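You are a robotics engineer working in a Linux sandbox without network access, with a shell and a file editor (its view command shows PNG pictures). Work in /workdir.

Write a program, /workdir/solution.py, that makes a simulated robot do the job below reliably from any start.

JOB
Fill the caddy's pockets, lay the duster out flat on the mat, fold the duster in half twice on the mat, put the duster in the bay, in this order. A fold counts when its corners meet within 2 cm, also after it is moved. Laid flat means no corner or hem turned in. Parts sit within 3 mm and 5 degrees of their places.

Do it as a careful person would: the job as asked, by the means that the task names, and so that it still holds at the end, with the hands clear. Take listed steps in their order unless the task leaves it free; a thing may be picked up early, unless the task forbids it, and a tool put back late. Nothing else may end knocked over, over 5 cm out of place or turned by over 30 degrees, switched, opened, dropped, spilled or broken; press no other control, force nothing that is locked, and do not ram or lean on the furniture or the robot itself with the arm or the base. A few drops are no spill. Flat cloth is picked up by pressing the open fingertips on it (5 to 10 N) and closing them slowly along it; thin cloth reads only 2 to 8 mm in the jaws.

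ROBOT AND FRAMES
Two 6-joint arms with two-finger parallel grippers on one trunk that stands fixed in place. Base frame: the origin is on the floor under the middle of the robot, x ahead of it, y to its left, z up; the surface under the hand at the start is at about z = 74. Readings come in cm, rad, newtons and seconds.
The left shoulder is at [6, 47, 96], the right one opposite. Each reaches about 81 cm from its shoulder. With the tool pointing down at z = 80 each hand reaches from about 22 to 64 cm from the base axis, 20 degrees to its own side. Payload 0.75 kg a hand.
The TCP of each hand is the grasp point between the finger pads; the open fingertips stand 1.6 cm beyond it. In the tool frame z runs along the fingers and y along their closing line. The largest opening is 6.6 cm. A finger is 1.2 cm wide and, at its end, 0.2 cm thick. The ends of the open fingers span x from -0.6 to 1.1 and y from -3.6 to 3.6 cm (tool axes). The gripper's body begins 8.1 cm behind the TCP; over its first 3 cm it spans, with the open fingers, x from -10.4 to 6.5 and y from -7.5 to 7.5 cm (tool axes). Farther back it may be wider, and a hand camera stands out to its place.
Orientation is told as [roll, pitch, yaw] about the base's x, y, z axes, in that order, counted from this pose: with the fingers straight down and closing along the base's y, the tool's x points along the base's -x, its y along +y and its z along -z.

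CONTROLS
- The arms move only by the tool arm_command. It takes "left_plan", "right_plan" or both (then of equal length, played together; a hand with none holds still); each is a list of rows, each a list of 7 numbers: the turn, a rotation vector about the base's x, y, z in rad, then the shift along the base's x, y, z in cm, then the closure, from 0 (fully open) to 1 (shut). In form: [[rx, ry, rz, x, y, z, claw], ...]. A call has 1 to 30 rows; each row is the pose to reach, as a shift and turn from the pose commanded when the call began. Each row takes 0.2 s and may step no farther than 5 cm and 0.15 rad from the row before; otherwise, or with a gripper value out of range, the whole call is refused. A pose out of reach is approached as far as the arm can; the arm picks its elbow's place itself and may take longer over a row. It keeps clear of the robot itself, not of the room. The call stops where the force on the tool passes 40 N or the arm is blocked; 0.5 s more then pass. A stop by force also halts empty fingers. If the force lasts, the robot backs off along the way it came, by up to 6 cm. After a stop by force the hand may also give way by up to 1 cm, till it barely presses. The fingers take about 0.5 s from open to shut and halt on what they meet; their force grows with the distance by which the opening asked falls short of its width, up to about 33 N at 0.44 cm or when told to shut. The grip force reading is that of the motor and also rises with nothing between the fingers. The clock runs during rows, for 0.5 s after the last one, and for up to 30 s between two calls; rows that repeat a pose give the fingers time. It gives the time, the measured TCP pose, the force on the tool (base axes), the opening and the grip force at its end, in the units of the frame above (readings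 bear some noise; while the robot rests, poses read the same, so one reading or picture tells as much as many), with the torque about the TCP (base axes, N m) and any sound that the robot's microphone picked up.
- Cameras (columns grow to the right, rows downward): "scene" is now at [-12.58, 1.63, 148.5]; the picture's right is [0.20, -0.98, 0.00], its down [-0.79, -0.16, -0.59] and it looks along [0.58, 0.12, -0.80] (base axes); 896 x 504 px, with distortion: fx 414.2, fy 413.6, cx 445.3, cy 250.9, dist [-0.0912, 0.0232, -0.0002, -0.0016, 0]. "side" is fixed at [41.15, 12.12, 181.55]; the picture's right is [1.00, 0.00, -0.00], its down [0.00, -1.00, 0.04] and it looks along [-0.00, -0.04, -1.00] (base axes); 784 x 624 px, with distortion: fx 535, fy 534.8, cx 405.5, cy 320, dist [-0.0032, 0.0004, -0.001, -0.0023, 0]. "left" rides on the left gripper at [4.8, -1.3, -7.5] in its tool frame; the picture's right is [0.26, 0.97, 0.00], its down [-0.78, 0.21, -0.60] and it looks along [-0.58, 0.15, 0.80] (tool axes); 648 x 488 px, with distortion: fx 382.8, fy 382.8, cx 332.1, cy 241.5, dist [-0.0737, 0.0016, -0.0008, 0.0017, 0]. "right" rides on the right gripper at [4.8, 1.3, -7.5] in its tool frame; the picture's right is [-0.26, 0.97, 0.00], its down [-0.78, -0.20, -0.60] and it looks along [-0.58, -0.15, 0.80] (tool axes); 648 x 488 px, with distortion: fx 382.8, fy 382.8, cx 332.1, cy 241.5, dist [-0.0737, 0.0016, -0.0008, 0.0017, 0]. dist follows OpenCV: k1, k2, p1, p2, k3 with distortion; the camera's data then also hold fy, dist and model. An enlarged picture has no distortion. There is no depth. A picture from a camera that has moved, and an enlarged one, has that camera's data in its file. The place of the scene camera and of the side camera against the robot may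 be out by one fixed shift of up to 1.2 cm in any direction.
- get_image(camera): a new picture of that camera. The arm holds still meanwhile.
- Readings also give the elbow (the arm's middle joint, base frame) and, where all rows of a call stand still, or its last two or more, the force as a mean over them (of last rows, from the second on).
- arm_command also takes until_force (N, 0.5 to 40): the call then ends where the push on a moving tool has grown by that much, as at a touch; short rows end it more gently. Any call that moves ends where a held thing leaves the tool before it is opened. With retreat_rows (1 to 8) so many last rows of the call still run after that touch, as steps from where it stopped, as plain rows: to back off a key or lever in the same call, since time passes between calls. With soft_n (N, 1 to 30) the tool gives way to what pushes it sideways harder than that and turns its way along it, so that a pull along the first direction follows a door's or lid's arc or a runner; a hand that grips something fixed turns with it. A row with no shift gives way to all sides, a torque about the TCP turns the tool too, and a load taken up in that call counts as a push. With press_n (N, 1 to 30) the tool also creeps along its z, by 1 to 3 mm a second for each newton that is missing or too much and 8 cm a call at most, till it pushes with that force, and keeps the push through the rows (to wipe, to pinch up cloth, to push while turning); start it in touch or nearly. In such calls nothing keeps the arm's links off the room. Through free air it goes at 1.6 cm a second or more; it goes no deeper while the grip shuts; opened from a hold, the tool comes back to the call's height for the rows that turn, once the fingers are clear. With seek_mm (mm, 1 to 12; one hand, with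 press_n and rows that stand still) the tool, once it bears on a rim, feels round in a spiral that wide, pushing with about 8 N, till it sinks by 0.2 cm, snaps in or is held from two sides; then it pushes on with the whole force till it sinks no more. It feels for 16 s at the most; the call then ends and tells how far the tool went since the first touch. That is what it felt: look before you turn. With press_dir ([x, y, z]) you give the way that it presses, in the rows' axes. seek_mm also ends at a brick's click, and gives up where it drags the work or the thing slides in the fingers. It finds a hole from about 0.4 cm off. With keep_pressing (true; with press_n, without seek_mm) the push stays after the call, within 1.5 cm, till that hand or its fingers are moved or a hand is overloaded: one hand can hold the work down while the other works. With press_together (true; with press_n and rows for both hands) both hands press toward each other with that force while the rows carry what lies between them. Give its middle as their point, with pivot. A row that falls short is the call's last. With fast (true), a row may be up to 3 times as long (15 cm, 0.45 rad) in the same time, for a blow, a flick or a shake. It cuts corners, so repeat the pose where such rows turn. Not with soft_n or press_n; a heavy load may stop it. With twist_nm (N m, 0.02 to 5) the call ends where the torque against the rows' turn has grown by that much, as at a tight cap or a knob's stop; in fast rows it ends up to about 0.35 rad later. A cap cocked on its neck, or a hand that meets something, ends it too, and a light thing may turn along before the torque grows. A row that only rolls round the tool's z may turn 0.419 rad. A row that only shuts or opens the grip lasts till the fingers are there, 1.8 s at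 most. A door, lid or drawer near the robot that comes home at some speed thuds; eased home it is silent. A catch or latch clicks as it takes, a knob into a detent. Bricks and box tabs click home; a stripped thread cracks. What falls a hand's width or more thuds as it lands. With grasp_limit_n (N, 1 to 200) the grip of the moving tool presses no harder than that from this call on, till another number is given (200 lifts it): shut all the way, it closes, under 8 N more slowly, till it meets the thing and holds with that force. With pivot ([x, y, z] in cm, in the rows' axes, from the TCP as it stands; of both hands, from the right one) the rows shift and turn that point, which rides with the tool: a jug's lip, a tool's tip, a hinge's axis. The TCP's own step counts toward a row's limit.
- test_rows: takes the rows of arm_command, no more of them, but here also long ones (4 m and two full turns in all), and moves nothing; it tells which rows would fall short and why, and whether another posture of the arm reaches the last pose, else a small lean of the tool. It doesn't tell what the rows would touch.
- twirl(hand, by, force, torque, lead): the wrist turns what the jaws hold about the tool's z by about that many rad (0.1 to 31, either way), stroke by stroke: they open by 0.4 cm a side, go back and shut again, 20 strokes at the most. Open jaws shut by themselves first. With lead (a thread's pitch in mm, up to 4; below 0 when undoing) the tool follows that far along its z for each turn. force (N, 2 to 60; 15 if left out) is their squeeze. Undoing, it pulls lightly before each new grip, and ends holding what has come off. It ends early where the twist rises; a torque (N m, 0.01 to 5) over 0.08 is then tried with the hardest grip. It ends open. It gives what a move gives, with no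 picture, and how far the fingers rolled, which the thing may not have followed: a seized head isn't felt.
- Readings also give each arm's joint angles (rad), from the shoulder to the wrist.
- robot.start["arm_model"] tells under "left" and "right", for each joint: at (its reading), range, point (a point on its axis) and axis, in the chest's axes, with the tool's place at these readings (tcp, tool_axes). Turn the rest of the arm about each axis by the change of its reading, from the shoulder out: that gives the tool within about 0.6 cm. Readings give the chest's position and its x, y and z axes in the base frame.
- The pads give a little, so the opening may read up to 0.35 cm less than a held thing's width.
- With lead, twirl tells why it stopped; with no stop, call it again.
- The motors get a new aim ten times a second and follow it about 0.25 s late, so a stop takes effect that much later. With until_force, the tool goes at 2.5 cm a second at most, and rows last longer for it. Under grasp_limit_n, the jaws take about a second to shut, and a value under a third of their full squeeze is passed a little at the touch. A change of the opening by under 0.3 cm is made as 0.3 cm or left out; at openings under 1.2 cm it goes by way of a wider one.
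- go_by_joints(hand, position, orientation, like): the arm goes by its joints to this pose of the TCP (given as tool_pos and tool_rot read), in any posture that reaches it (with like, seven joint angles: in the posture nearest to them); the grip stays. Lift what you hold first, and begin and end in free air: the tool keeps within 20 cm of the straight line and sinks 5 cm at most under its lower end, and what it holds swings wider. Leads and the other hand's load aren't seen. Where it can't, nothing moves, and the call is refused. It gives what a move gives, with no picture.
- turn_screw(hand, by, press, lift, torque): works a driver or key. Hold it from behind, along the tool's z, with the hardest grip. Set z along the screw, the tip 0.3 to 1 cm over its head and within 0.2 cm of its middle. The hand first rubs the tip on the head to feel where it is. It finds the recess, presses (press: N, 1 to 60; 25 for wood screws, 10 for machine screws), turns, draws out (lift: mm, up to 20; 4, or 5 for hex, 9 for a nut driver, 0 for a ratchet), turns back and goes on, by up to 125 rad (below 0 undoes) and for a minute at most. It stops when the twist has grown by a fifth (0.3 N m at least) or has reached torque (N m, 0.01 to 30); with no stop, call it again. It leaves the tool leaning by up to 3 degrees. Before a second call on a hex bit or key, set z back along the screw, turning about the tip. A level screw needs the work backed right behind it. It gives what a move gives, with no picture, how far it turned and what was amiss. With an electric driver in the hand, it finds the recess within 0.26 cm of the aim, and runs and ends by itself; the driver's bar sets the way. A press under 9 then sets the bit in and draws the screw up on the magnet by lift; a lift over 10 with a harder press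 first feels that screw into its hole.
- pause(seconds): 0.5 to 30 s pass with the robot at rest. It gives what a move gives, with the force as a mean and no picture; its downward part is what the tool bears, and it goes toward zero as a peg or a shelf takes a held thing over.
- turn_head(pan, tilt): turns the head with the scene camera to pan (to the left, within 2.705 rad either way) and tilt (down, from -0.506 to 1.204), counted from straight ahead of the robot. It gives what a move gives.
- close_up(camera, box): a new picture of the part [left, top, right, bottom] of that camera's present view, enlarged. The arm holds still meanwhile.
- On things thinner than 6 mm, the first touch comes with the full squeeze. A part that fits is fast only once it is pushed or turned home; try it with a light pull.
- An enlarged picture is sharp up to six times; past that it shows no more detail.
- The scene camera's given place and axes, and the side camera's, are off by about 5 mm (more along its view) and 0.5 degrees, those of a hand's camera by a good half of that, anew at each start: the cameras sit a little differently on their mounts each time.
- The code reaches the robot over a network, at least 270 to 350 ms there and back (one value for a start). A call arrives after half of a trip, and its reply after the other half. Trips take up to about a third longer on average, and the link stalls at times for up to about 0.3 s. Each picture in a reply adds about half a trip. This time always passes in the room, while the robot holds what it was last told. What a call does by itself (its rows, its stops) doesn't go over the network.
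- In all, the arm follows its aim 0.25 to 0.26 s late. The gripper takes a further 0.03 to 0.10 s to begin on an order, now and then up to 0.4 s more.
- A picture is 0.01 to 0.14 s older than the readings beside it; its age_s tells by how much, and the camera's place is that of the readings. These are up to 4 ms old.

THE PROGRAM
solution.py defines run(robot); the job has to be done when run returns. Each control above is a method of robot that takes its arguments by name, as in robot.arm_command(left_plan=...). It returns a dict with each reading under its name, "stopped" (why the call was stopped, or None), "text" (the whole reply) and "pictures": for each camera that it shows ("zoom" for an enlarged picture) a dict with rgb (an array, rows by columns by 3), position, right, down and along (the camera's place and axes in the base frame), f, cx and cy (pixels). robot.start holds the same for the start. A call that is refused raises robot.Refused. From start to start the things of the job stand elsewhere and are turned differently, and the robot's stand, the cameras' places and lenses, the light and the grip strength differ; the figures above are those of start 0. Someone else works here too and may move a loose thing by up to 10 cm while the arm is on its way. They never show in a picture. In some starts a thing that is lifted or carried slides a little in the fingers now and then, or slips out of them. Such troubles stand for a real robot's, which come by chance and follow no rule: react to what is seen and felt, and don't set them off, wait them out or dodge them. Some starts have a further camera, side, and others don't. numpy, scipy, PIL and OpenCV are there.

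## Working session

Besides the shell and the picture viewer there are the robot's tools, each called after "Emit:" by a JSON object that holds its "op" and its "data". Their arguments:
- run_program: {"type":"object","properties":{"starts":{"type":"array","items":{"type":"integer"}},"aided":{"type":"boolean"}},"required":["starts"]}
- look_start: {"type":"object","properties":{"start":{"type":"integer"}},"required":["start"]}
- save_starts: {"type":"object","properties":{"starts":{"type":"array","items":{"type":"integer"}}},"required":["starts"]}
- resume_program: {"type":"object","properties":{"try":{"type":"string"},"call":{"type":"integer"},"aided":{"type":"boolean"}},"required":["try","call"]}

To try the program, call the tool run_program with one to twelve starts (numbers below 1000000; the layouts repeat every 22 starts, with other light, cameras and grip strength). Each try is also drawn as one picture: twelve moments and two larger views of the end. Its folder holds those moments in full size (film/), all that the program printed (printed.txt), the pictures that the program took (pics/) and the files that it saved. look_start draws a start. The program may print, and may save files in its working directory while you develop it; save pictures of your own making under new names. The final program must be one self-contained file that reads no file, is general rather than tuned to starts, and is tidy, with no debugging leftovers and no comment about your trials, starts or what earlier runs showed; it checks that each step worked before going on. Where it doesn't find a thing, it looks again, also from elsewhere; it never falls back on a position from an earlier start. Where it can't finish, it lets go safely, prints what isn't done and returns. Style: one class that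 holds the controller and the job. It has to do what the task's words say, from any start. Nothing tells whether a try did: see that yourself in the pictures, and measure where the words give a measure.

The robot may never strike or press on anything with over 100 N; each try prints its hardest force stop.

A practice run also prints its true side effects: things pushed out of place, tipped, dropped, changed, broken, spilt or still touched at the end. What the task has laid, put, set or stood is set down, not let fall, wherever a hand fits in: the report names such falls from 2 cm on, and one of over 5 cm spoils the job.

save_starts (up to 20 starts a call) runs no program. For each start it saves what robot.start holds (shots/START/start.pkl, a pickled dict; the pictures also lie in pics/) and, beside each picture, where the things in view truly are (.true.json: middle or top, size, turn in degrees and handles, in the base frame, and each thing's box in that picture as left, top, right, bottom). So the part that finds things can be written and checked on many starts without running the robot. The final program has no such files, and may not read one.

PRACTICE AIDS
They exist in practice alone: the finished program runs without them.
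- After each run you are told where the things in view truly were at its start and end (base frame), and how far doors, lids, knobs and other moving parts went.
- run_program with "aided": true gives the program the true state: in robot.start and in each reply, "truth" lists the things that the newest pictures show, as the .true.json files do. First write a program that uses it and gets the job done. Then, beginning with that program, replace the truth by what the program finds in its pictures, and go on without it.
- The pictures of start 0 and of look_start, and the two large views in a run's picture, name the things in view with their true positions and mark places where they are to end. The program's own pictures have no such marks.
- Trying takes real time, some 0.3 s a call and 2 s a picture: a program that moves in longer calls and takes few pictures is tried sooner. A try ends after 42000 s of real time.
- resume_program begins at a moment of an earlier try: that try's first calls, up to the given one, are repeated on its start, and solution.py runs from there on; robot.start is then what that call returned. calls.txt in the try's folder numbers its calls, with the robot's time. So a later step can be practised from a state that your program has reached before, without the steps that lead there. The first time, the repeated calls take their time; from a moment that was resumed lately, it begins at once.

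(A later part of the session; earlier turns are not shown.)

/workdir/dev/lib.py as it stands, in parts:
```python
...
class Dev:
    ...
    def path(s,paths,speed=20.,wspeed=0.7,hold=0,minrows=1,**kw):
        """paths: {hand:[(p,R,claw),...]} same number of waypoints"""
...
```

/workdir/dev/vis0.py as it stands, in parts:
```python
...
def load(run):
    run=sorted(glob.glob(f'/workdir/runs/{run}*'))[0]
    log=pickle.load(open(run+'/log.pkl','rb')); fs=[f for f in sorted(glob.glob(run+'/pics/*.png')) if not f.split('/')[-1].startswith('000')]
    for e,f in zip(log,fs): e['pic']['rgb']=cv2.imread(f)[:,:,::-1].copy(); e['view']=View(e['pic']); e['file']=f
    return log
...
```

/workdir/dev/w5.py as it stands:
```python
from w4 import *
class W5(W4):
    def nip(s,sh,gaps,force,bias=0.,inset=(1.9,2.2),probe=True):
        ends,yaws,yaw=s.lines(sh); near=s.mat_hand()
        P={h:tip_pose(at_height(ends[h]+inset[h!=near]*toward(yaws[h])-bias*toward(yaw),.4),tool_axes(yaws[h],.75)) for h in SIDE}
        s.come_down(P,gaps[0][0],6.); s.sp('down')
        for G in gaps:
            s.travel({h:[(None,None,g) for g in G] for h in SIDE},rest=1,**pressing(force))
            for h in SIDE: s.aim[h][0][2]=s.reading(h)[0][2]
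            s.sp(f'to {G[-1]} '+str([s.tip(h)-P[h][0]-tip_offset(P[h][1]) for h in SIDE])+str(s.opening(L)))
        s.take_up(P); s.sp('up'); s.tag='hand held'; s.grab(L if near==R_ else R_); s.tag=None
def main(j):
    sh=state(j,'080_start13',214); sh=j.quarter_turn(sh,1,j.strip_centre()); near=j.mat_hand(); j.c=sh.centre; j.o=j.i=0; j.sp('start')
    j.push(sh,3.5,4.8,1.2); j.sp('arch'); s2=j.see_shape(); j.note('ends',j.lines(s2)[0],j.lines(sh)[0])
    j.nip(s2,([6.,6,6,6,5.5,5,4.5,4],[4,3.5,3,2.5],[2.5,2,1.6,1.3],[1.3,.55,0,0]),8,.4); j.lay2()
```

```bash
cd /workdir; cat src/a_geom.py
```

```text
"""Fill the service caddy, then lay the duster flat, fold it twice and stow it in the bay.

Lengths are in cm and angles in rad. All places are told in a table frame: the base frame as the
scene camera sees it once that camera has been levelled on the cutting mat. Each arm is calibrated
into the same frame from its hand camera's pictures of the mat.
"""
from collections import Counter
from functools import lru_cache, partial
from itertools import chain, permutations, product
from operator import attrgetter, itemgetter
from types import SimpleNamespace as Bag

import cv2
import numpy as np
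from scipy import ndimage
from scipy.optimize import least_squares
from scipy.spatial.distance import cdist
from scipy.spatial.transform import Rotation

LEFT, RIGHT = "left", "right"
SIDE = {LEFT: 1.0, RIGHT: -1.0}
UP = np.array([0.0, 0.0, 1.0])
TABLE = 74.0
DOWNWARD = np.diag([-1.0, 1.0, -1.0])
FULL_GAP = 6.59
TIP = np.array([0.3, 0.0, 1.65])
HAND_CAMERA = np.array([4.8, 0.0, -7.5])
ROW_TIME = 0.2
MAT_HALF, MAT_CELL = 18.5, 37.0 / 8.5


# ---------------------------------------------------------------- geometry

def turn(vector):
    return cv2.Rodrigues(np.asarray(vector, float))[0]


def turn_of(matrix):
    return Rotation.from_matrix(matrix).as_rotvec()


def about_y(angle):
    c, s = np.cos(angle), np.sin(angle)
    return np.array([[c, 0, s], [0, 1, 0], [-s, 0, c]])


def about_z(angle):
    c, s = np.cos(angle), np.sin(angle)
    return np.array([[c, -s, 0], [s, c, 0], [0, 0, 1]])


def wrap(angle, period=2 * np.pi):
    return (angle + period / 2) % period - period / 2


def norm(vectors):
    return np.linalg.norm(vectors, axis=-1)


def unit(vectors):
    vectors = np.asarray(vectors, float)
    return vectors / np.maximum(norm(vectors), 1e-9)[..., None]


def heading(vector):
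    return float(np.arctan2(vector[1], vector[0]))


def toward(angle):
    return np.array([np.cos(angle), np.sin(angle)])


def across(vectors):
    """The plane vectors turned a quarter to the left."""
    vectors = np.asarray(vectors, float)
    return np.stack([-vectors[..., 1], vectors[..., 0]], -1)


def at_height(points, height):
    """The plane points raised to this height over the table."""
    points = np.asarray(points, float)[..., :2]
    return np.concatenate([points, np.broadcast_to(TABLE + height, points.shape[:-1])[..., None]], -1)


def square(centre, half, yaw=0.0):
    """Corners of a rectangle, counter-clockwise from the one at +x, +y."""
    return np.asarray(centre)[:2] + (np.array([[1, 1], [-1, 1], [-1, -1], [1, -1]]) * half) @ about_z(yaw)[:2, :2].T


def level(vector):
    return np.r_[vector[:2], 0.0]


def tool_axes(yaw, lean=0.0, roll=0.0):
    """A tool that faces yaw and closes across it, with its fingers leaning forward and rolled to the left."""
    return about_z(yaw) @ turn([roll, 0, 0]) @ about_y(np.pi - lean)


# ---------------------------------------------------------------- kinematics

def arm_shape(model, chest, side):
    """Link lengths of an arm, with room for the errors that the calibration finds."""
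    point, tcp = np.array(model["point"]), np.array(model["tcp"])
    upper = point[3] - point[1]
    slope = np.arctan2(upper[:2] @ toward(-side * model["at"][0]), upper[2])
    return Bag(side=side, shoulder=point[1] + chest, upper=norm(upper), crank=slope - model["at"][1],
               fore=norm(point[5] - point[3]), hand=norm(tcp - point[5]),
               limits=np.delete(np.array(model["range"]), 2, 0), errors=np.zeros(15))


def forward(arm, q):
    swing, elbow = about_z(-arm.side * q[0]), q[1] + q[2]
    axes = swing @ about_y(elbow) @ about_z(-arm.side * q[3]) @ about_y(q[4]) @ about_z(-arm.side * q[5])
    wrist = (arm.upper * about_y(q[1] + arm.crank) + arm.fore * about_y(elbow))[:, 2]
    return arm.shoulder + swing @ wrist + arm.hand * axes[:, 2], axes


def inverse(arm, place, axes, spare=1e-3):
    """Joint angles with the elbow up and the wrist bent down; a stretched arm if out of reach."""
    wrist = place - arm.hand * axes[:, 2] - arm.shoulder
    span = min(norm(wrist), arm.upper + arm.fore - spare)
    slope = np.arctan2(norm(wrist[:2]), wrist[2])
    up = np.arccos(np.clip((arm.upper ** 2 + span ** 2 - arm.fore ** 2) / (2 * arm.upper * span), -1, 1))
    down = np.arccos(np.clip((arm.fore ** 2 + span ** 2 - arm.upper ** 2) / (2 * arm.fore * span), -1, 1))
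    rest = (about_z(heading(wrist)) @ about_y(slope + down)).T @ axes
    return np.array([-arm.side * heading(wrist), slope - up - arm.crank, up + down + arm.crank,
                     -arm.side * np.arctan2(rest[1, 2], rest[0, 2]), np.arccos(np.clip(rest[2, 2], -1, 1)),
                     -arm.side * np.arctan2(rest[2, 1], -rest[2, 0])])


def true_pose(arm, place, axes, errors=None):
    """Where the tool really is when the motors read this pose."""
    errors = arm.errors if errors is None else errors
    place, axes = forward(arm, inverse(arm, place, axes) + errors[:6])
    return place + errors[6:9], axes


def motor_pose(arm, place, axes):
    """What the motors must read for the tool to be really at this pose, or as near as the arm reaches."""
    q = inverse(arm, place - arm.errors[6:9], axes, 0.9) - arm.errors[:6]
    return forward(arm, np.clip(q, arm.limits[:, 0] + 0.03, arm.limits[:, 1] - 0.03))


def reaches(arm, place, axes, spare=1.2, twist=1.9):
    """Whether the arm takes this pose clear of its limits and of a straight wrist."""
    place = place - arm.errors[6:9]
    if norm(place - arm.hand * axes[:, 2] - arm.shoulder) > arm.upper + arm.fore - spare:
        return False
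    q = inverse(arm, place, axes) - arm.errors[:6]
    inside = np.all(q > arm.limits[:, 0] + 0.12) and np.all(q < arm.limits[:, 1] - [0.12, 0.06, 0.12, 0.12, 0.12, 0.12])
    return bool(inside and q[4] > 0.25 and abs(q[3]) < twist)


def rows_between(arms, starts, ends, stride, twist, least):
    """Even steps from one (place, axes, gap) of each hand to another, none longer than given.

    The tools go straight, and turn the way that their joints can follow.
    """
    angles = {hand: [inverse(arms[hand], *pose[:2]) for pose in (starts[hand], ends[hand])] for hand in starts}

    def between(hand, part):
        (place, _, gap), (q, end_q) = starts[hand], angles[hand]
        return (place + part * (ends[hand][0] - place), forward(arms[hand], q + part * (end_q - q))[1],
                gap + part * (ends[hand][2] - gap))

    count = least
    for hand in starts:
        axes = [between(hand, part)[1] for part in np.linspace(0, 1, 7)]
        swing = 6 * max(norm(turn_of(after @ before.T)) for before, after in zip(axes, axes[1:]))
        count = max(count, norm(ends[hand][0] - starts[hand][0]) / stride, swing / twist)
    count = int(np.ceil(count - 1e-6))
    return [{hand: between(hand, part) for hand in starts} for part in np.arange(1, count + 1) / count]


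def run_up(arm, place, axes):
    """Waypoints down to a pose that leave each joint running one fixed way, so that its friction repeats."""
    q = inverse(arm, place, axes)
    rise = inverse(arm, place + 1.5 * UP, axes) - q
    return [forward(arm, q + np.where(rise > -1e-3, 1, -1) * np.maximum(np.abs(rise), 0.022)), (), (place, axes)]


@lru_cache(None)
def hull_of(gap):
    """Points on the gripper's outside in the tool frame; the first eight are the finger ends."""
    points = []
    for z in (1.65, 0.8, *np.arange(0.0, -7.1, -1.0)):
        half, thick = min(0.6 + 0.27 * (1.7 - z), 2.4), min(0.25 + 0.52 * (1.7 - z), 4.0)
        points += [[0.3 + x, side * (gap / 2 + y), z] for x in np.linspace(-half, half, 2 if z > 0 else 4)
                   for side in (-1, 1) for y in np.linspace(0, thick, 2 if z > -2 else 3)]
    blocks = [((-2, -0.5, 1, 2.5), np.linspace(-7.5, 7.5, 11), (-8, -11)),
              ((3.7, 5.1, 6.5), np.linspace(-2.7, 2.7, 5), (-5.6, -7.1, -8.6)),
              (np.linspace(-12, -3.5, 7), np.linspace(-3, 3, 5), (-8, -11.5, -15)),
              ((-4, 0, 4), (-4, 0, 4), (-15, -20, -23))]
    return np.array(points + [[x, y, z] for xs, ys, zs in blocks for x in xs for y in ys for z in zs], float)


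def body(place, axes, gap):
    return place + hull_of(gap) @ axes.T


def tip_offset(axes):
    """From the TCP to the point midway between the fingertips' lowest edges."""
    return axes @ (TIP + [0.6 * np.clip(-axes[2, 0] / 0.2, -1, 1), 0, 0])


def tip_pose(spot, axes):
    return spot - tip_offset(axes), axes


# ---------------------------------------------------------------- cameras

def view_of(picture):
    u, _, vt = np.linalg.svd(np.stack([picture["right"], picture["down"], picture["along"]], 1))
    return Bag(rgb=picture["rgb"], axes=u @ vt, place=np.array(picture["position"], float),
               focal=np.array([picture["f"], picture.get("fy", picture["f"])], float),
               centre=np.array([picture["cx"], picture["cy"]], float),
               dist=np.array(picture.get("dist", np.zeros(5)), float), maps={})


def posed(view, place, axes):
    return Bag(**{**vars(view), "place": place, "axes": axes})


def nudged(view, change, pivot):
    """The view turned by change[:3] about the pivot, then shifted by change[3:]."""
    rotation = turn(change[:3])
    return posed(view, pivot + rotation @ (view.place - pivot) + change[3:], rotation @ view.axes)


def project(view, points):
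    local = (np.asarray(points, float) - view.place) @ view.axes
    x, y = np.moveaxis(local[..., :2] / np.maximum(local[..., 2:], 1e-3), -1, 0)
    k1, k2, p1, p2, k3 = view.dist
    r2 = np.minimum(x * x + y * y, 2.5)
    gain = 1 + r2 * (k1 + r2 * (k2 + r2 * k3))
    bent = [x * gain + 2 * p1 * x * y + p2 * (r2 + 2 * x * x), y * gain + p1 * (r2 + 2 * y * y) + 2 * p2 * x * y]
    return np.stack(bent, -1) * view.focal + view.centre


def rays(view, pixels):
    plain = (np.asarray(pixels, float) - view.centre) / view.focal
    if view.dist.any() and plain.size:
        plain = cv2.undistortPoints(plain.reshape(-1, 1, 2), np.eye(3), view.dist).reshape(plain.shape)
    return np.concatenate([plain, np.ones(plain.shape[:-1] + (1,))], -1) @ view.axes.T


def on_level(view, pixels, height=0.0):
    """Where the pixels' rays meet the level plane at this height over the table."""
    ray = rays(view, pixels)
    return view.place + ray * ((TABLE + height - view.place[2]) / np.minimum(ray[..., 2], -0.02))[..., None]


def in_picture(view, pixels, margin=3):
    size = np.array(view.rgb.shape[1::-1])
    return np.all((pixels > margin) & (pixels < size - 1 - margin), -1)


def sample(image, pixels, outside=np.nan):
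    flat = np.asarray(pixels, np.float32).reshape(-1, 2)
    grid = np.concatenate([flat, np.zeros((1000 - len(flat) % 1000, 2), np.float32)]).reshape(-1, 1000, 2)
    values = cv2.remap(image.astype(np.float32, copy=False), grid, None, cv2.INTER_LINEAR,
                       borderMode=cv2.BORDER_CONSTANT, borderValue=(outside,) * 4)
    return values.reshape((-1,) + image.shape[2:])[:len(flat)].reshape(np.shape(pixels)[:-1] + image.shape[2:])


def colours(view):
    """Smoothed, white-balanced colour, hue (degrees), saturation and value of a view, and its plainest masks."""
    if not view.maps:
        smooth = cv2.GaussianBlur(view.rgb.astype(np.float32), (0, 0), 0.8)
        sparse = smooth[::6, ::6].reshape(-1, 3)
        greys = sparse[(np.ptp(sparse, axis=1) < 0.2 * sparse.max(1)) & (sparse.max(1) > 70)]
        if len(greys) > 200:
            smooth /= np.median(greys / greys.mean(1, keepdims=True), 0)
        hue, sat, val = cv2.split(cv2.cvtColor(smooth, cv2.COLOR_RGB2HSV))
        view.maps.update(smooth=smooth, hue=hue, sat=sat, val=val,
                         green=(hue > 115) & (hue < 180) & (sat > 0.3) & (val > 35),
                         pale=(sat < 0.2) & (val > 95))
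    return Bag(**view.maps)


def peak_offsets(score, steps, least, weight=1.0):
    """For each row of scores, the place of its best peak between the steps, and whether it has one."""
    score = np.nan_to_num(score)
    peaks = (score == ndimage.maximum_filter1d(score, 3, 1)) & (score > least)
    rating = (score * weight * peaks)[:, 1:-1]
    best = rating.argmax(1) + 1
    before, top, after = (score[np.arange(len(best)), best + k] for k in (-1, 0, 1))
    shift = 0.5 * (before - after) / np.minimum(before - 2 * top + after, -1e-6)
    return steps[best] + np.clip(shift, -1, 1) * (steps[1] - steps[0]), rating.max(1) > 0


def profiles(view, image, points, tangents, steps):
    """Cuts through the image across model edges: their pixels, normals (to the left) and values."""
    pixels = project(view, points)
    along = unit(project(view, points + 0.05 * tangents) - pixels)
    normals = -across(along)
    cuts = pixels[:, None] + steps[None, :, None] * normals[:, None]
    return pixels, normals, np.mean([sample(image, cuts + k * along[:, None]) for k in (-1.5, 0, 1.5)], 0)


def misfit(view, match):
    return np.sum((project(view, match.points) - match.pixels) * match.normals, -1)


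# ---------------------------------------------------------------- the mat

def mat_lines(mat):
    """Points on the mat's grid lines and on its rim, their tangents, and which lie on the grid."""
    run = np.arange(-17.0, 17.1, 0.85)
    free = run[np.abs(wrap(run, MAT_CELL)) > 0.4]
    lines = [(k * MAT_CELL, free, side) for k in range(-4, 5) for side in (0, 1)]
    lines += [(MAT_HALF, run, side) for side in range(4)]
    points, tangents, grid = [], [], []
    for offset, stops, side in lines:
        out = toward(mat.yaw + side * np.pi / 2)
        points.append(at_height(mat.centre + offset * out - stops[:, None] * across(out), 0.0))
        tangents.append(np.tile(np.r_[-across(out), 0], (len(stops), 1)))
        grid.append(np.full(len(stops), offset < MAT_HALF))
    return np.vstack(points), np.vstack(tangents), np.concatenate(grid)


def match_mat(view, mat, reach):
    points, tangents, grid = mat_lines(mat)
    seen = in_picture(view, project(view, points)) & ((points - view.place) @ view.axes[:, 2] > 3)
    maps, steps = colours(view), np.arange(-reach - 3, reach + 3.1, 0.5)
    pixels, normals, cut = profiles(view, np.dstack([maps.smooth[..., 0], maps.green]),
                                    points[seen], tangents[seen], steps)
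    red, green = cut[..., 0], cut[..., 1]
    inner, middle, outer = red[:, :-12], red[:, 6:-6], red[:, 12:]
    line = (middle - (inner + outer) / 2) * (middle > np.maximum(inner, outer)) * (green[:, 12:] > 0.9)
    rim = (red[:, 8:-4] - red[:, 4:-8]) / 4 * (green[:, 12:] < 0.1)
    offsets, good = peak_offsets(np.where(grid[seen, None], line, rim) * (green[:, :-12] > 0.9), steps[6:-6], 3.5)
    return Bag(points=points[seen][good], normals=normals[good],
               pixels=(pixels + offsets[:, None] * normals)[good])


def mat_votes(view, stride):
    """Sparse pixels that show mat (+1) or bare table (-1)."""
    maps = colours(view)
    green = cv2.morphologyEx(maps.green.astype(np.uint8), cv2.MORPH_OPEN, np.ones((5, 5), np.uint8))
    votes = (green * 1.0 - maps.pale)[::stride, ::stride]
    rows, columns = np.nonzero(votes)
    return np.stack([columns, rows], -1) * float(stride), votes[rows, columns]


def mat_overlap(spots, votes, centre, yaw, softness):
    local = (spots[:, :2] - centre) @ about_z(yaw)[:2, :2]
    wrong = np.minimum((MAT_HALF - np.abs(local).max(1)) * votes, 0)
    return np.sqrt(np.log1p((wrong / softness) ** 2))


def find_mat(view):
    """The mat's centre and yaw as this view shows them, or None."""
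    pixels, votes = mat_votes(view, 3)
    spots = on_level(view, pixels)
    near = norm(spots[:, :2]) < 110
    if np.sum(votes[near] > 0) < 150:
        return None
    guess = np.r_[np.median(spots[near & (votes > 0), :2], 0), 0.0]
    near &= norm(spots[:, :2] - guess[:2]) < 36
    fits = []
    for guess[2] in (-0.5, 0.0, 0.5):
        fit = least_squares(lambda a: mat_overlap(spots[near], votes[near], a[:2], a[2], 2.0), guess)
        fits.append(least_squares(lambda a: mat_overlap(spots[near], votes[near], a[:2], a[2], 0.4), fit.x))
    best = min(fits, key=lambda fit: fit.cost).x
    return Bag(centre=best[:2], yaw=wrap(best[2], np.pi / 2))


def align_to_mat(view, mat, pivot, rough):
    """The view moved till it agrees with the mat, with the edge matches that bear it out, or None."""
    if rough:
        pixels, votes = mat_votes(view, 8)
        change = np.zeros(6)
        for softness in (1.0, 0.3):
            change = least_squares(lambda a: np.r_[
                mat_overlap(on_level(nudged(view, a, pivot), pixels), votes, mat.centre, mat.yaw, softness),
                a[:3] / 0.03, a[3:] / 0.2], change, max_nfev=25).x
        view = nudged(view, change, pivot)
    for reach in (13, 6, 3):
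        match = match_mat(view, mat, reach)
        if len(match.points) < 80:
            return None
        fit = least_squares(lambda a: np.r_[misfit(nudged(view, a, pivot), match), 3 * a[:3], 0.1 * a[3:]],
                            np.zeros(6), loss="cauchy", f_scale=reach / 6)
        view = nudged(view, fit.x, pivot)
    good = np.abs(misfit(view, match)) < 0.7
    if good.mean() < 0.7 or good.sum() < 80:
        return None
    return view, Bag(**{key: value[good] for key, value in vars(match).items()})


def hand_view(arm, shot, errors=None):
    """A hand camera's picture with the place that the camera really had."""
    errors = arm.errors if errors is None else errors
    place, axes = true_pose(arm, *shot.reading, errors)
    mount = shot.reading[1].T @ (shot.view.place - shot.reading[0]) + errors[9:12]
    return posed(shot.view, place + axes @ mount, axes @ turn(errors[12:]) @ shot.reading[1].T @ shot.view.axes)
```

```bash
cd /workdir; ls runs/080_start9/*.pkl | sed 's/.*\///' | sort -V | tr '\n' ' ' | cut -c1-500; echo; cat dev/lib.py | head -120; python3 - <<'E'
import sys,pickle,glob; sys.path.insert(0,'dev')
import numpy as np
from u1 import *
for n in (328,350,365):
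    try: d=pickle.load(open(f'runs/080_start9/s{n}.pkl','rb'))
    except Exception as e: print(n,e); continue
    st=d['state']; print(n,st['left_joint angles'],st['left_tool_pos'],st['left_tool_rot'],st['right_joint angles']); print(st['text'][:700])
print(d['arms']['left'].limits)
E
```

```text
log.pkl s3.pkl s20.pkl s40.pkl s60.pkl s82.pkl s100.pkl s117.pkl s137.pkl s138.pkl s151.pkl s168.pkl s183.pkl s199.pkl s222.pkl s234.pkl s247.pkl s253.pkl s259.pkl s265.pkl s307.pkl s311.pkl s328.pkl s350.pkl s365.pkl s408.pkl s451.pkl s494.pkl s533.pkl s576.pkl s619.pkl s662.pkl s701.pkl s744.pkl s787.pkl s830.pkl s869.pkl s912.pkl s955.pkl s998.pkl s1037.pkl s1080.pkl s1123.pkl s1166.pkl s1205.pkl s1248.pkl s1291.pkl s1334.pkl s1373.pkl s1416.pkl s1459.pkl s1502.pkl s1541.pkl s1584.pkl s1627.p

import time, pickle, numpy as np, cv2
from scipy.spatial.transform import Rotation as Rot, Slerp
np.set_printoptions(precision=2, suppress=True, linewidth=200)
R0=np.diag([-1.,1,-1])
SH={'left':np.array([6,47,96.]),'right':np.array([6,-47,96.])}
def rv(v): return Rot.from_rotvec(v).as_matrix()
def lg(R): return Rot.from_matrix(R).as_rotvec()
def tool(yaw=0,tilt=0,az=None):
    """yaw of the tool, then leaning so that fingers point toward azimuth az"""
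    az=yaw if az is None else az
    return rv(tilt*np.array([np.sin(az),-np.cos(az),0]))@rv([0,0,yaw])@R0
def rad_az(h,p): return np.arctan2(p[1]-SH[h][1],p[0]-SH[h][0])
def need_tilt(h,p,lim=58.5):
    az=rad_az(h,p)
    for t in np.arange(0,1.4,0.02):
        w=np.array(p)-20*tool(az,t)[:,2]
        if np.linalg.norm(w-SH[h])<lim: return t
    return None
class Dev:
    def __init__(s,robot):
        s.r=robot; s.last=None; s.n=0; s.log=[]; s.t0=time.time(); s.truth={}
        st=robot.start
        s.take(st)
        if s.last is None: s.call('pause',seconds=0.5)
        s.cmd={h:s.pose(h) for h in SH}
        s.claw={h:(1. if s.last[h+'_grasp_force']>5 else max(0,1-s.last[h+'_opening']/6.59)) for h in SH}
    def take(s,r):
        if 'left_tool_pos' in r: s.last=r
        for t in r.get('truth') or []: s.truth[t['name']]=t
    def call(s,name,**k):
        r=getattr(s.r,name)(**k); s.n+=1; s.take(r); return r
    def pose(s,h):
        return np.array(s.last[h+'_tool_pos']),Rot.from_euler('xyz',s.last[h+'_tool_rot']).as_matrix()@R0
    def show(s,tag,*hs):
        L=s.last
        print(f"[{s.n}] t={L['t']} real={time.time()-s.t0:.0f} {tag}",*(f"{h[0]}: p={s.pose(h)[0]} e={s.pose(h)[0]-s.cmd[h][0]} F={L[h+'_wrist_force']} o={L[h+'_opening']} g={L[h+'_grasp_force']}" for h in hs),L['stopped'] or '',flush=True)
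    def path(s,paths,speed=20.,wspeed=0.7,hold=0,minrows=1,**kw):
        """paths: {hand:[(p,R,claw),...]} same number of waypoints"""
        hs=list(paths); cur={h:(s.cmd[h][0],s.cmd[h][1],s.claw[h]) for h in hs}; seq={h:[] for h in hs}
        for i in range(len(paths[hs[0]])):
            n=minrows; nx={}
            for h in hs:
                p,R,c=(list(paths[h][i])+[None,None])[:3]
                nx[h]=(cur[h][0] if p is None else np.array(p,float),cur[h][1] if R is None else R,cur[h][2] if c is None else c)
                n=max(n,np.linalg.norm(nx[h][0]-cur[h][0])/(speed*.2),np.linalg.norm(lg(nx[h][1]@cur[h][1].T))/(wspeed*.2))
            n=int(np.ceil(n-1e-6))
            for h in hs:
                a,b=cur[h],nx[h]; w=lg(b[1]@a[1].T)
                for k in range(1,n+1):
                    u=k/n; seq[h].append((a[0]+u*(b[0]-a[0]),rv(u*w)@a[1],a[2]+u*(b[2]-a[2])))
            cur=nx
        for h in hs: seq[h]+=[seq[h][-1]]*hold
        N=len(seq[hs[0]])
        for i in range(0,N,30):
            k={h+'_plan':[[*map(float,lg(R@s.cmd[h][1].T)),*map(float,p-s.cmd[h][0]),float(np.clip(c,0,1))] for p,R,c in seq[h][i:i+30]] for h in hs}
            r=s.call('arm_command',**k,**kw)
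            for h in hs:
                p,R,c=seq[h][min(N,i+30)-1]; s.cmd[h]=(p,R); s.claw[h]=c
                if r['stopped'] or 'press_n' in kw or 'soft_n' in kw: s.cmd[h]=s.pose(h)
            if r['stopped']: break
        return r
    def go(s,h,p=None,R=None,c=None,**kw): return s.path({h:[(p,R,c)]},**kw)
    def settle(s,h,p,R,n=1):
        for i in range(n):
            m,M=s.pose(h); s.go(h,s.cmd[h][0]+(p-m),R@M.T@s.cmd[h][1])
    def pic(s,cam,box=None,tag=None):
        r=s.call('get_image',camera=cam) if box is None else s.call('close_up',camera=cam,box=[int(b) for b in box])
        P=r['pictures'][cam if box is None else 'zoom']
        s.log.append(dict(n=s.n,cam=cam,tag=tag,pic={k:v for k,v in P.items() if k!='rgb'},read={k:v for k,v in s.last.items() if k not in('pictures','text')},truth=dict(s.truth),cmd=dict(s.cmd)))
        pickle.dump(s.log,open('log.pkl','wb'))
        return P
    def look(s,cam,c,half,tag=None):
        P=s.full[cam]; u=project(P,np.array([c],float))[0]; d=(np.array(c)-P['position'])@P['along']; r=half*P['f']/d
        H,W=P['rgb'].shape[:2]
        return s.pic(cam,[max(0,u[0]-r*1.25),max(0,u[1]-r),min(W,u[0]+r*1.25),min(H,u[1]+r)],tag)
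    def dus(s,tag=''):
        d=s.truth['duster']; print('   duster',tag,{k:v for k,v in d.items() if k not in('name','corners','box')},flush=True); return np.array(d['own_corners'])
def project(P,X):
    d=np.asarray(X,float)-P['position']; z=d@P['along']; x=d@P['right']/z; y=d@P['down']/z
    if 'dist' in P:
        k1,k2,p1,p2,k3=P['dist']; r2=x*x+y*y; g=1+k1*r2+k2*r2*r2+k3*r2**3
        x,y=x*g+2*p1*x*y+p2*(r2+2*x*x),y*g+p1*(r2+2*y*y)+2*p2*x*y
    return np.stack([P['f']*x+P['cx'],P.get('fy',P['f'])*y+P['cy']],-1)

L,Rr='left','right'
def wrap(a): return (a+np.pi)%(2*np.pi)-np.pi
def unit(v): v=np.array(v,float); return v/np.linalg.norm(v)
def reach_pose(h,p,yaw,lim=58.5):
    for t in np.arange(0,1.5,0.02):
        R=tool(yaw,t)
        if np.linalg.norm(np.array(p)-20*R[:,2]-SH[h])<lim: return R
    return tool(yaw,0.8)
def near_yaw(h,p,yaw):
    az=rad_az(h,p); return az+wrap(2*(yaw-az))/2
def pinch(d,h,p,yaw,gap=3.6,z0=82,depth=0.8,pics=False):
    yaw=near_yaw(h,p,yaw); R=reach_pose(h,[p[0],p[1],76],yaw); c=1-gap/6.59
    tip=np.array([p[0],p[1],74.]); q=tip-1.6*R[:,2]
    cur=d.cmd[h][0]
    d.path({h:[([cur[0],cur[1],max(cur[2],z0+3)],None,None),([q[0],q[1],z0+3],R,c),([q[0],q[1],77.5],R,c)]})
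    m=d.pose(h)[0]
    d.go(h,d.cmd[h][0]+[q[0]-m[0],q[1]-m[1],-3.5],until_force=6,speed=6); d.show('touch',h)
    d.go(h,d.cmd[h][0]+[0,0,-depth],hold=1); d.show('press',h)
    if pics: d.pic(h)
    d.go(h,c=1,minrows=7,hold=2); d.show('pinch',h)
    return yaw
def release(d,hs,gap=3.0,up=8):
    d.path({h:[(None,None,1-gap/6.59)] for h in hs},minrows=3,hold=1)
    d.path({h:[(d.cmd[h][0]+[0,0,up],None,None)] for h in hs})
def park(d):
    d.path({L:[([30,50,100],tool(0),0)],Rr:[([30,-50,100],tool(0),0)]},speed=24)
def top(d,c=(45,0),half=26,tag=None): return d.look('side',[c[0],c[1],74],half,tag)
328 [-0.253, -0.363, 0.0, 2.053, 0.003, 1.464, -0.288] [29.7, 53.04, 102.63] [-0.007, 0.01, -0.033] [-0.195, -0.349, 0.0, 2.037, -0.091, 1.487, -0.183]
t: 755.5
left_tool_pos: [29.7, 53.04, 102.63]
left_tool_rot: [-0.007, 0.01, -0.033]
left_wrist_force: [0.7, 0.3, -2.9]
left_torque: [0.0, -0.09, 0.02]
left_opening: 6.34
left_grasp_force: 0.1
left_joint angles: [-0.253, -0.363, 0.0, 2.053, 0.003, 1.464, -0.288]
left_elbow: [1.11, 45.69, 126.21]
right_tool_pos: [29.68, -53.52, 102.86]
right_tool_rot: [-0.084, 0.049, -0.005]
right_wrist_force: [2.1, -1.1, -0.4]
right_torque: [0.02, -0.12, -0.03]
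right_opening: 6.59
right_grasp_force: 0.1
right_joint angles: [-0.195, -0.349, 0.0, 2.037, -0.091, 1.487, -0.183]
right_elbow: [1.41, -46.09, 126.2]
left joints allow a turn about the tool's z of: [2.618, -3.316]
right joints allow a turn about the to
350 [0.56, 1.061, 0.0, 0.059, -0.044, 1.393, -1.168] [63.91, 11.64, 102.46] [0.606, -0.198, -1.784] [0.613, 0.646, 0.0, 1.054, -0.098, 0.873, -1.052]
t: 798.0
left_tool_pos: [63.91, 11.64, 102.46]
left_tool_rot: [0.606, -0.198, -1.784]
left_wrist_force: [-3.8, 1.6, -3.3]
left_mean force: [-3.52, 2.46, -3.31]
left_torque: [0.06, 0.05, 0.0]
left_opening: 4.49
left_grasp_force: 0.1
left_joint angles: [0.56, 1.061, 0.0, 0.059, -0.044, 1.393, -1.168]
left_elbow: [30.61, 31.51, 105.51]
right_tool_pos: [58.65, -11.76, 95.74]
right_tool_rot: [-0.55, -0.183, 1.758]
right_wrist_force: [5.3, 3.6, -0.4]
right_mean force: [5.77, 4.0, -0.74]
right_torque: [-0.01, -0.01, -0.01]
right_opening: 4.54
right_grasp_force: 0.2
right_joint angles: [0.613, 0.646, 0.0, 1.054, -0.098, 0.873, -1.052]
right_elbow: [24.71, -33.91, 116.4]
chest position: [0.01, -0.01,
365 [0.564, 1.045, 0.0, 0.066, -0.044, 1.389, -1.169] [63.74, 11.51, 103.17] [0.615, -0.201, -1.789] [-0.178, -0.37, 0.0, 2.025, -0.124, 1.504, -0.161]
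t: 838.0
left_tool_pos: [63.74, 11.51, 103.17]
left_tool_rot: [0.615, -0.201, -1.789]
left_wrist_force: [-0.6, 0.7, -0.2]
left_mean force: [-0.77, 0.6, -0.38]
left_torque: [0.01, 0.04, -0.02]
left_opening: 4.49
left_grasp_force: 0.1
left_joint angles: [0.564, 1.045, 0.0, 0.066, -0.044, 1.389, -1.169]
left_elbow: [30.51, 31.5, 105.91]
right_tool_pos: [29.45, -53.7, 103.81]
right_tool_rot: [-0.119, 0.037, -0.01]
right_wrist_force: [-2.7, 0.4, -2.3]
right_mean force: [-2.49, 0.62, -1.99]
right_torque: [-0.02, -0.11, 0.04]
right_opening: 6.59
right_grasp_force: 0.1
right_joint angles: [-0.178, -0.37, 0.0, 2.025, -0.124, 1.504, -0.161]
right_elbow: [0.81, -46.11, 126.09]
chest position: [0.01, -0
[[-3.05  3.05]
 [-1.82  1.22]
 [ 0.03  3.11]
 [-3.05  3.05]
 [-1.83  2.2 ]
 [-3.05  3.05]]
```

```bash
cd /workdir; for r in 086 087 088 089 090 091 092 093; do echo == $r; grep -vE "LOOK|swivel|at [lr] e" runs/${r}_start13/log.txt | cut -c1-230 | tail -n +2 | tail -18; done; cat dev/w6.py dev/w9.py
```

```text
== 086
[25|p4|t508|r243] ERR arch max 26.5 top 2.8 [ 0.1 -0.1] [26.51 -1.22] [25.8  -0.43]
[25|p4|t508|r243]    spans outer 25.8 inner 26.4
[26|p5|t508|r245] ends {'left': array([42.49,  3.08]), 'right': array([ 42.23, -11.7 ])} {'left': array([42.19,  4.04]), 'right': array([ 41.94, -10.82])}
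[30|p5|t526|r342]   shut [array([ 0.35, -0.39, -0.15]), array([ 0.34,  0.42, -0.34])]
[32|p5|t530|r374]   up l [42.02  1.01 74.96] o=0.36 g=27.2 r [41.66 -9.47 75.5 ] o=0.29 g=27.7
[33|p6|t530|r377] ERR held max 25.1 top 4.6 [-2.   -0.71] [23.11 -0.74] [21.    0.44]
[33|p6|t530|r377]    spans outer 21.0 inner 25.1
[36|p8|t535|r433] ERR hang max 5.0 top 19.3 [ 0.91 -1.59] [ 3.4  -0.48] [4.8  0.53]
[36|p8|t535|r433]    H [10.26 12.66 12.76 10.26] width 11.3
[44|p9|t553|r601] ERR free max 3.8 top 2.3 [ 3.01 -2.08] [ 3.8  -0.17] [1.89 1.31]
[46|p10|t557|r612] ERR hand max 3.8 top 2.3 [ 3.01 -2.08] [ 3.8  -0.17] [1.89 1.31]
[47|p10|t562|r620]   hand [16.77 14.6  14.94 16.39] [1.75 0.38 0.54 1.63] 1.44 0.13
== 087
[11|p2|t471|r77]   tips [array([0.06, 5.7 ]), array([-0.16, -5.91])] [array([0.87, 4.3 ]), array([ 0.36, -4.59])]
[13|p3|t473|r83] ERR arch max 27.5 top 2.3 [ 0.1 -0.1] [ -0.62 -27.5 ] [  0.08 -26.7 ]
[13|p3|t473|r83]    spans outer 26.7 inner 27.4
[15|p4|t478|r89] SPAN arch outer 2.30 inner 2.20 F [3.1, 1.4, -3.2] z 8.20 0.0
[20|p5|t488|r114] SPAN lean 0.75 F 8 outer 1.19 inner 1.21 F [-1.6, -1.9, 8.6] z 0.07 4.97
[22|p6|t491|r130] SPAN lean 0.75 F 16 outer 1.58 inner 1.60 F [-4.3, -3.1, 17.1] z 0.04 3.67
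[24|p7|t493|r140] SPAN off outer -3.08 inner -3.10 F [1.7, 4.0, -3.2] z 3.16 6.36
[29|p8|t502|r165] SPAN lean 0.0 F 3 outer 1.60 inner 1.60 F [-0.9, 0.3, 6.7] z 0.10 5.09
[31|p9|t505|r183] SPAN lean 0.0 F 8 outer 1.50 inner 1.40 F [-4.7, -4.6, 9.3] z 0.10 3.72
[33|p10|t509|r202] SPAN lean 0.0 F 16 outer 1.78 inner 1.46 F [0.6, 0.8, 15.9] z 0.10 2.35
[35|p11|t511|r211] SPAN off outer -5.12 inner -4.93 F [0.2, 0.3, -2.2] z 2.75 6.34
== 088
[18|p4|t488|r107]   tips [array([-4.8 ,  0.71]), array([ 4.74, -0.76])] [array([-3.39,  0.04]), array([ 4.61, -0.63])]
[22|p5|t495|r124] SPAN arch outer 2.19 inner 2.21 F [1.3, -0.5, -0.8] z 25.99 6.6
[23|p6|t495|r126] ends {'left': array([43.4 ,  3.78]), 'right': array([ 41.18, -10.91])} {'left': array([43.44,  4.01]), 'right': array([ 40.94, -10.57])}
[27|p7|t504|r146] SPAN down outer 0.00 inner 0.00 F [-1.7, -0.9, 2.3] z 0.46 6.0
[29|p8|t512|r185] SPAN to 4 [array([ 0.53, -0.51, -0.1 ]), array([ 0.61,  0.51, -0.36])]4.03 outer 1.70 inner 1.79 F [-0.7, 0.9, 8.4] z 0.04 3.96
[31|p9|t516|r211] SPAN to 2.5 [array([ 0.47, -0.64, -0.12]), array([ 0.53,  0.64, -0.37])]2.47 outer 1.81 inner 1.16 F [-2.4, -1.7, 10.0] z 0.03 2.33
[32|p9|t519|r230]    STOPPED stopped in row 4 (right hand): the held thing left the tool; the commanded pose is now the measured one
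[34|p10|t520|r248] SPAN to 1.3 [array([ 0.48, -0.72, -0.08]), array([ 0.61,  0.67, -0.27])]1.15 outer 1.64 inner 1.67 F [0.2, 0.7, 0.6] z 0.13 1.13
[36|p11|t528|r302] SPAN to 0 [array([ 0.9 , -1.15, -0.13]), array([ 1.05,  1.01, -0.37])]0.6 outer 0.61 inner 0.74 F [-2.8, -2.4, 9.5] z 0.03 0.38
[37|p11|t531|r315]   up l [43.02  1.02 74.47] o=0.43 g=27.9 r [41.58 -8.39 74.89] o=0.38 g=20.6
[38|p12|t531|r318] SPAN up outer 0.17 inner 0.91 F [2.4, 2.0, -4.3] z 0.89 0.38
[41|p14|t536|r349] ERR hang max 4.5 top 19.5 [ 0.2 -0.1] [2.49 1.32] [4.39 1.13]
[41|p14|t536|r349]    H [10.29 10.19 10.89 10.09] width 10.3
[49|p15|t558|r446] ERR free max 2.2 top 2.4 [ 0.6 -0.1] [1.79 1.21] [1.29 1.21]
== 089
[18|p5|t487|r137] SPAN down outer 0.20 inner 0.12 F [-2.7, -0.5, 1.9] z 0.38 6.29
[20|p6|t492|r196] SPAN to 3.4 6.4 [array([ 0.4 , -0.38, -0.07]), array([ 0.58,  0.49, -0.33])]6.31 outer -0.03 inner -0.03 F [-0.4, -0.5, 11.3] z 0.02 3.36
[22|p7|t495|r235] SPAN to 3.4 3.4 [array([ 0.51, -0.51, -0.09]), array([ 0.6 ,  0.49, -0.32])]3.38 outer 3.18 inner 3.11 F [-1.5, -0.7, 10.3] z 0.03 3.38
[24|p8|t499|r271] SPAN to 0 0 [array([ 0.49, -0.6 , -0.08]), array([ 0.57,  0.61, -0.09])]1.25 outer 2.22 inner 1.53 F [-1.4, -1.3, 11.9] z 0.26 1.01
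[25|p8|t502|r283]   up l [41.86  2.7  74.59] o=1.22 g=24.8 r [39.97 -9.06 74.96] o=0.43 g=28.6
[26|p9|t502|r286] SPAN up outer -0.79 inner -0.78 F [1.2, 3.0, -2.7] z 0.96 0.43
[29|p11|t506|r311] ERR hang max 6.2 top 17.4 [-0.48 -2.3 ] [ 2.32 -2.98] [ 4.1  -0.67]
[29|p11|t506|r311]    H [10.35 12.75 15.25 12.65] width 12.7
[36|p12|t527|r381] ERR free max 9.8 top 3.0 [ 4.13 -4.57] [ 8.33 -5.14] [ 4.5  -0.47]
== 090
[19|p3|t507|r198]   up l [42.81  2.03 74.53] o=1.15 g=24.6 r [42.04 -9.04 75.02] o=0.36 g=27.9
[20|p3|t516|r230]   UNWEDGE ['left'] 0.3 [1.27, 0.36]
[21|p3|t521|r246]   UNWEDGE ['left'] -0.3 [1.2, 0.36]
[22|p3|t526|r264]   UNWEDGE ['left'] 0.3 [0.34, 0.36]
[22|p3|t526|r264]   GRIP True [0.34, 0.36]
[23|p4|t526|r267] ERR held max 25.0 top 3.6 [-1.5  -0.51] [23.13 -4.74] [21.23 -4.16]
[25|p5|t530|r286] ERR hang max 8.8 top 17.2 [-0.09 -1.4 ] [ 5.52 -3.06] [ 5.7  -0.26]
[25|p5|t530|r286]    H [11.36 13.26 12.26  6.76] width 12.4
[32|p6|t545|r330] ERR fold2 max 3.9 top 3.1 [ 0.53 -3.9 ] [ 2.52 -2.28] [-0.29 -1.5 ]
[32|p6|t545|r330]   packet (True, True)
[34|p7|t550|r336] ERR hand max 3.9 top 3.1 [ 0.53 -3.9 ] [ 2.52 -2.28] [-0.29 -1.5 ]
[35|p7|t554|r341]   hand [15.54 15.08 14.83 15.31] [2.47 0.26 0.45 0.33] 1.84 0.12
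[35|p7|t554|r341]   REJECTED by truth
== 091
[18|p3|t494|r159]   up l [42.23  2.14 74.39] o=1.2 g=25.8 r [42.   -9.65 74.66] o=0.36 g=28.0
[21|p3|t505|r215]   GRIP False [6.53, 6.55]
[22|p4|t505|r217] ERR nogrip max 29.3 top 2.0 [-0.   0.2] [29.3 -0.6] [27.5   0.68]
[22|p4|t505|r217] FOLD2 0.1
[27|p4|t522|r282]   up l [42.26  1.91 74.45] o=1.15 g=26.2 r [42.54 -9.58 74.63] o=0.91 g=23.6
[30|p4|t532|r311]   GRIP False [6.48, 6.55]
[31|p5|t532|r312] ERR nogrip max 29.2 top 2.2 [-0.1  0.5] [29.09  1.5 ] [27.19  2.28]
== 092
[19|p5|t491|r92] SPAN seed outer -0.20 inner -0.09 F [-0.4, -0.6, 7.6] z 0.05 2.09
[22|p6|t497|r117] SPAN to 2.0 2.0 [array([ 0.31, -0.32, -0.1 ]), array([ 0.54,  0.38, -0.32])]2.02 outer 4.29 inner 4.39 F [-1.1, -0.9, 9.7] z 0.03 1.85
[25|p8|t500|r136] SPAN to 0 0 [array([ 0.22, -0.38, -0.11]), array([ 0.67,  0.2 , -0.32])]1.18 outer 1.00 inner 0.49 F [1.7, -0.2, 6.9] z 0.03 0.41
[27|p9|t503|r152]   up l [40.89  1.9  74.88] o=0.38 g=28.1 r [41.02 -9.38 75.19] o=0.36 g=27.8
[28|p10|t503|r154] SPAN up outer 2.38 inner 0.02 F [3.5, 4.0, -3.7] z 1.19 0.36
[30|p11|t507|r176] ERR hang max 6.8 top 16.6 [-0.1 -0.7] [ 1.83 -4.19] [ 2.92 -3.18]
[30|p11|t507|r176]    H [ 9.27 10.77 14.37 12.57] width 12.1
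[37|p12|t524|r236] ERR fold2 max 6.5 top 2.1 [ 1.2  -0.49] [ 5.72 -3.06] [ 4.82 -2.57]
[37|p12|t524|r236]   packet (True, True)
[39|p13|t528|r242] ERR hand max 6.5 top 2.1 [ 1.2  -0.49] [ 5.72 -3.06] [ 4.82 -2.57]
[40|p13|t532|r246]   hand [17.45 15.48 14.89 16.11] [2.22 0.67 0.33 0.13] 1.74 0.11
[40|p13|t532|r246]   REJECTED by truth
== 093
[19|p5|t491|r150] SPAN to 5.5 4.5 [array([ 0.56, -0.62, -0.05]), array([ 0.61,  0.55, -0.33])]4.54 outer 2.21 inner 2.12 F [-2.1, -1.9, 10.3] z 0.02 5.47
[22|p7|t505|r266] SPAN to 2.5 2.1 [array([ 0.63, -0.77, -0.06]), array([ 0.65,  0.74, -0.33])]2.06 outer 2.14 inner 1.82 F [-1.4, 0.1, 10.3] z 0.02 2.54
[25|p9|t509|r301] SPAN to 0 0 [array([ 0.55, -0.78, -0.09]), array([ 0.69,  0.96, -0.1 ])]1.2 outer 0.83 inner 0.73 F [1.3, 1.2, 10.8] z 0.25 0.96
[27|p10|t512|r319]   up l [42.65  2.68 74.49] o=1.18 g=25.6 r [40.52 -8.58 74.88] o=0.43 g=28.3
[28|p11|t512|r321] SPAN up outer -0.33 inner -0.37 F [2.6, 3.7, -2.7] z 0.88 0.43
from w5 import *
class W6(W5):
    def nip(s,sh,strokes,force,bias=0.,inset=(1.4,1.5)):
        ends,yaws,yaw=s.lines(sh); near=s.mat_hand(); other=L if near==R_ else R_
        P={h:tip_pose(at_height(ends[h]+inset[h!=near]*toward(yaws[h])-bias*toward(yaw),.35),tool_axes(yaws[h],.75)) for h in SIDE}
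        s.come_down(P,strokes[0][0][0],6.); s.sp('down')
        for A,B in strokes:
            s.travel({near:[(None,None,g) for g in A],other:[(None,None,g) for g in B]},rest=1,**pressing(force))
            for h in SIDE: s.aim[h][0][2]=s.reading(h)[0][2]
            s.sp(f'to {A[-1]} {B[-1]} '+str([s.tip(h)-P[h][0]-tip_offset(P[h][1]) for h in SIDE])+str(s.opening(L)))
        s.take_up(P); s.sp('up'); s.tag='hand held'; s.grab(other); s.tag=None
def main(j):
    sh=state(j,'080_start13',214); sh=j.quarter_turn(sh,1,j.strip_centre()); near=j.mat_hand(); j.c=sh.centre; j.o=j.i=0; j.sp('start')
    j.nip(sh,(([6.4]*4+[5.8,5.2,4.6,4,3.4],[6.4]*9),([3.4]*6,[6.4,5.8,5.2,4.6,4,3.4]),([3.4,2.8,2.2,1.6,1.3,.55,0],)*2),9,.8); j.lay2()
from w6 import *
class W9(W6):
    def nip(s,sh,force,bias=0.,inset=(1.5,1.5),g0=6.5):
        ends,yaws,yaw=s.lines(sh); near=s.mat_hand(); other=L if near==R_ else R_
        P={h:tip_pose(at_height(ends[h]+inset[h!=near]*toward(yaws[h])-bias*toward(yaw),.35),tool_axes(yaws[h],.75)) for h in SIDE}
        s.come_down(P,g0,6.)
        for A,B in(([g0]*6+[6.,5.5],[g0]*4+[6,5.5,5,4.5]),([5.5,4.9,4.3,3.7,3.1,2.5],[4.5,4,3.5,3,2.5,2.1]),([2.5,2.1,1.7,1.3,.55,0],[2.1,1.7,1.3,.55,0,0])):
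            s.travel({near:[(None,None,g) for g in A],other:[(None,None,g) for g in B]},rest=1,**pressing(force))
            for h in SIDE: s.aim[h][0][2]=s.reading(h)[0][2]
            s.sp(f'to {A[-1]} {B[-1]} '+str([s.tip(h)-P[h][0]-tip_offset(P[h][1]) for h in SIDE])+str(s.opening(L))); s.tag='hand held'; s.grab(other); s.tag=None
        s.take_up(P); s.sp('up')
def main(j):
    sh=state(j,'080_start13',214); sh=j.quarter_turn(sh,1,j.strip_centre()); near=j.mat_hand(); j.c=sh.centre; j.o=j.i=0; j.sp('start')
    j.nip(sh,9,.5)
    if all(map(j.holds_four_plies,SIDE)): j.fold_across(); j.see_shape()
```

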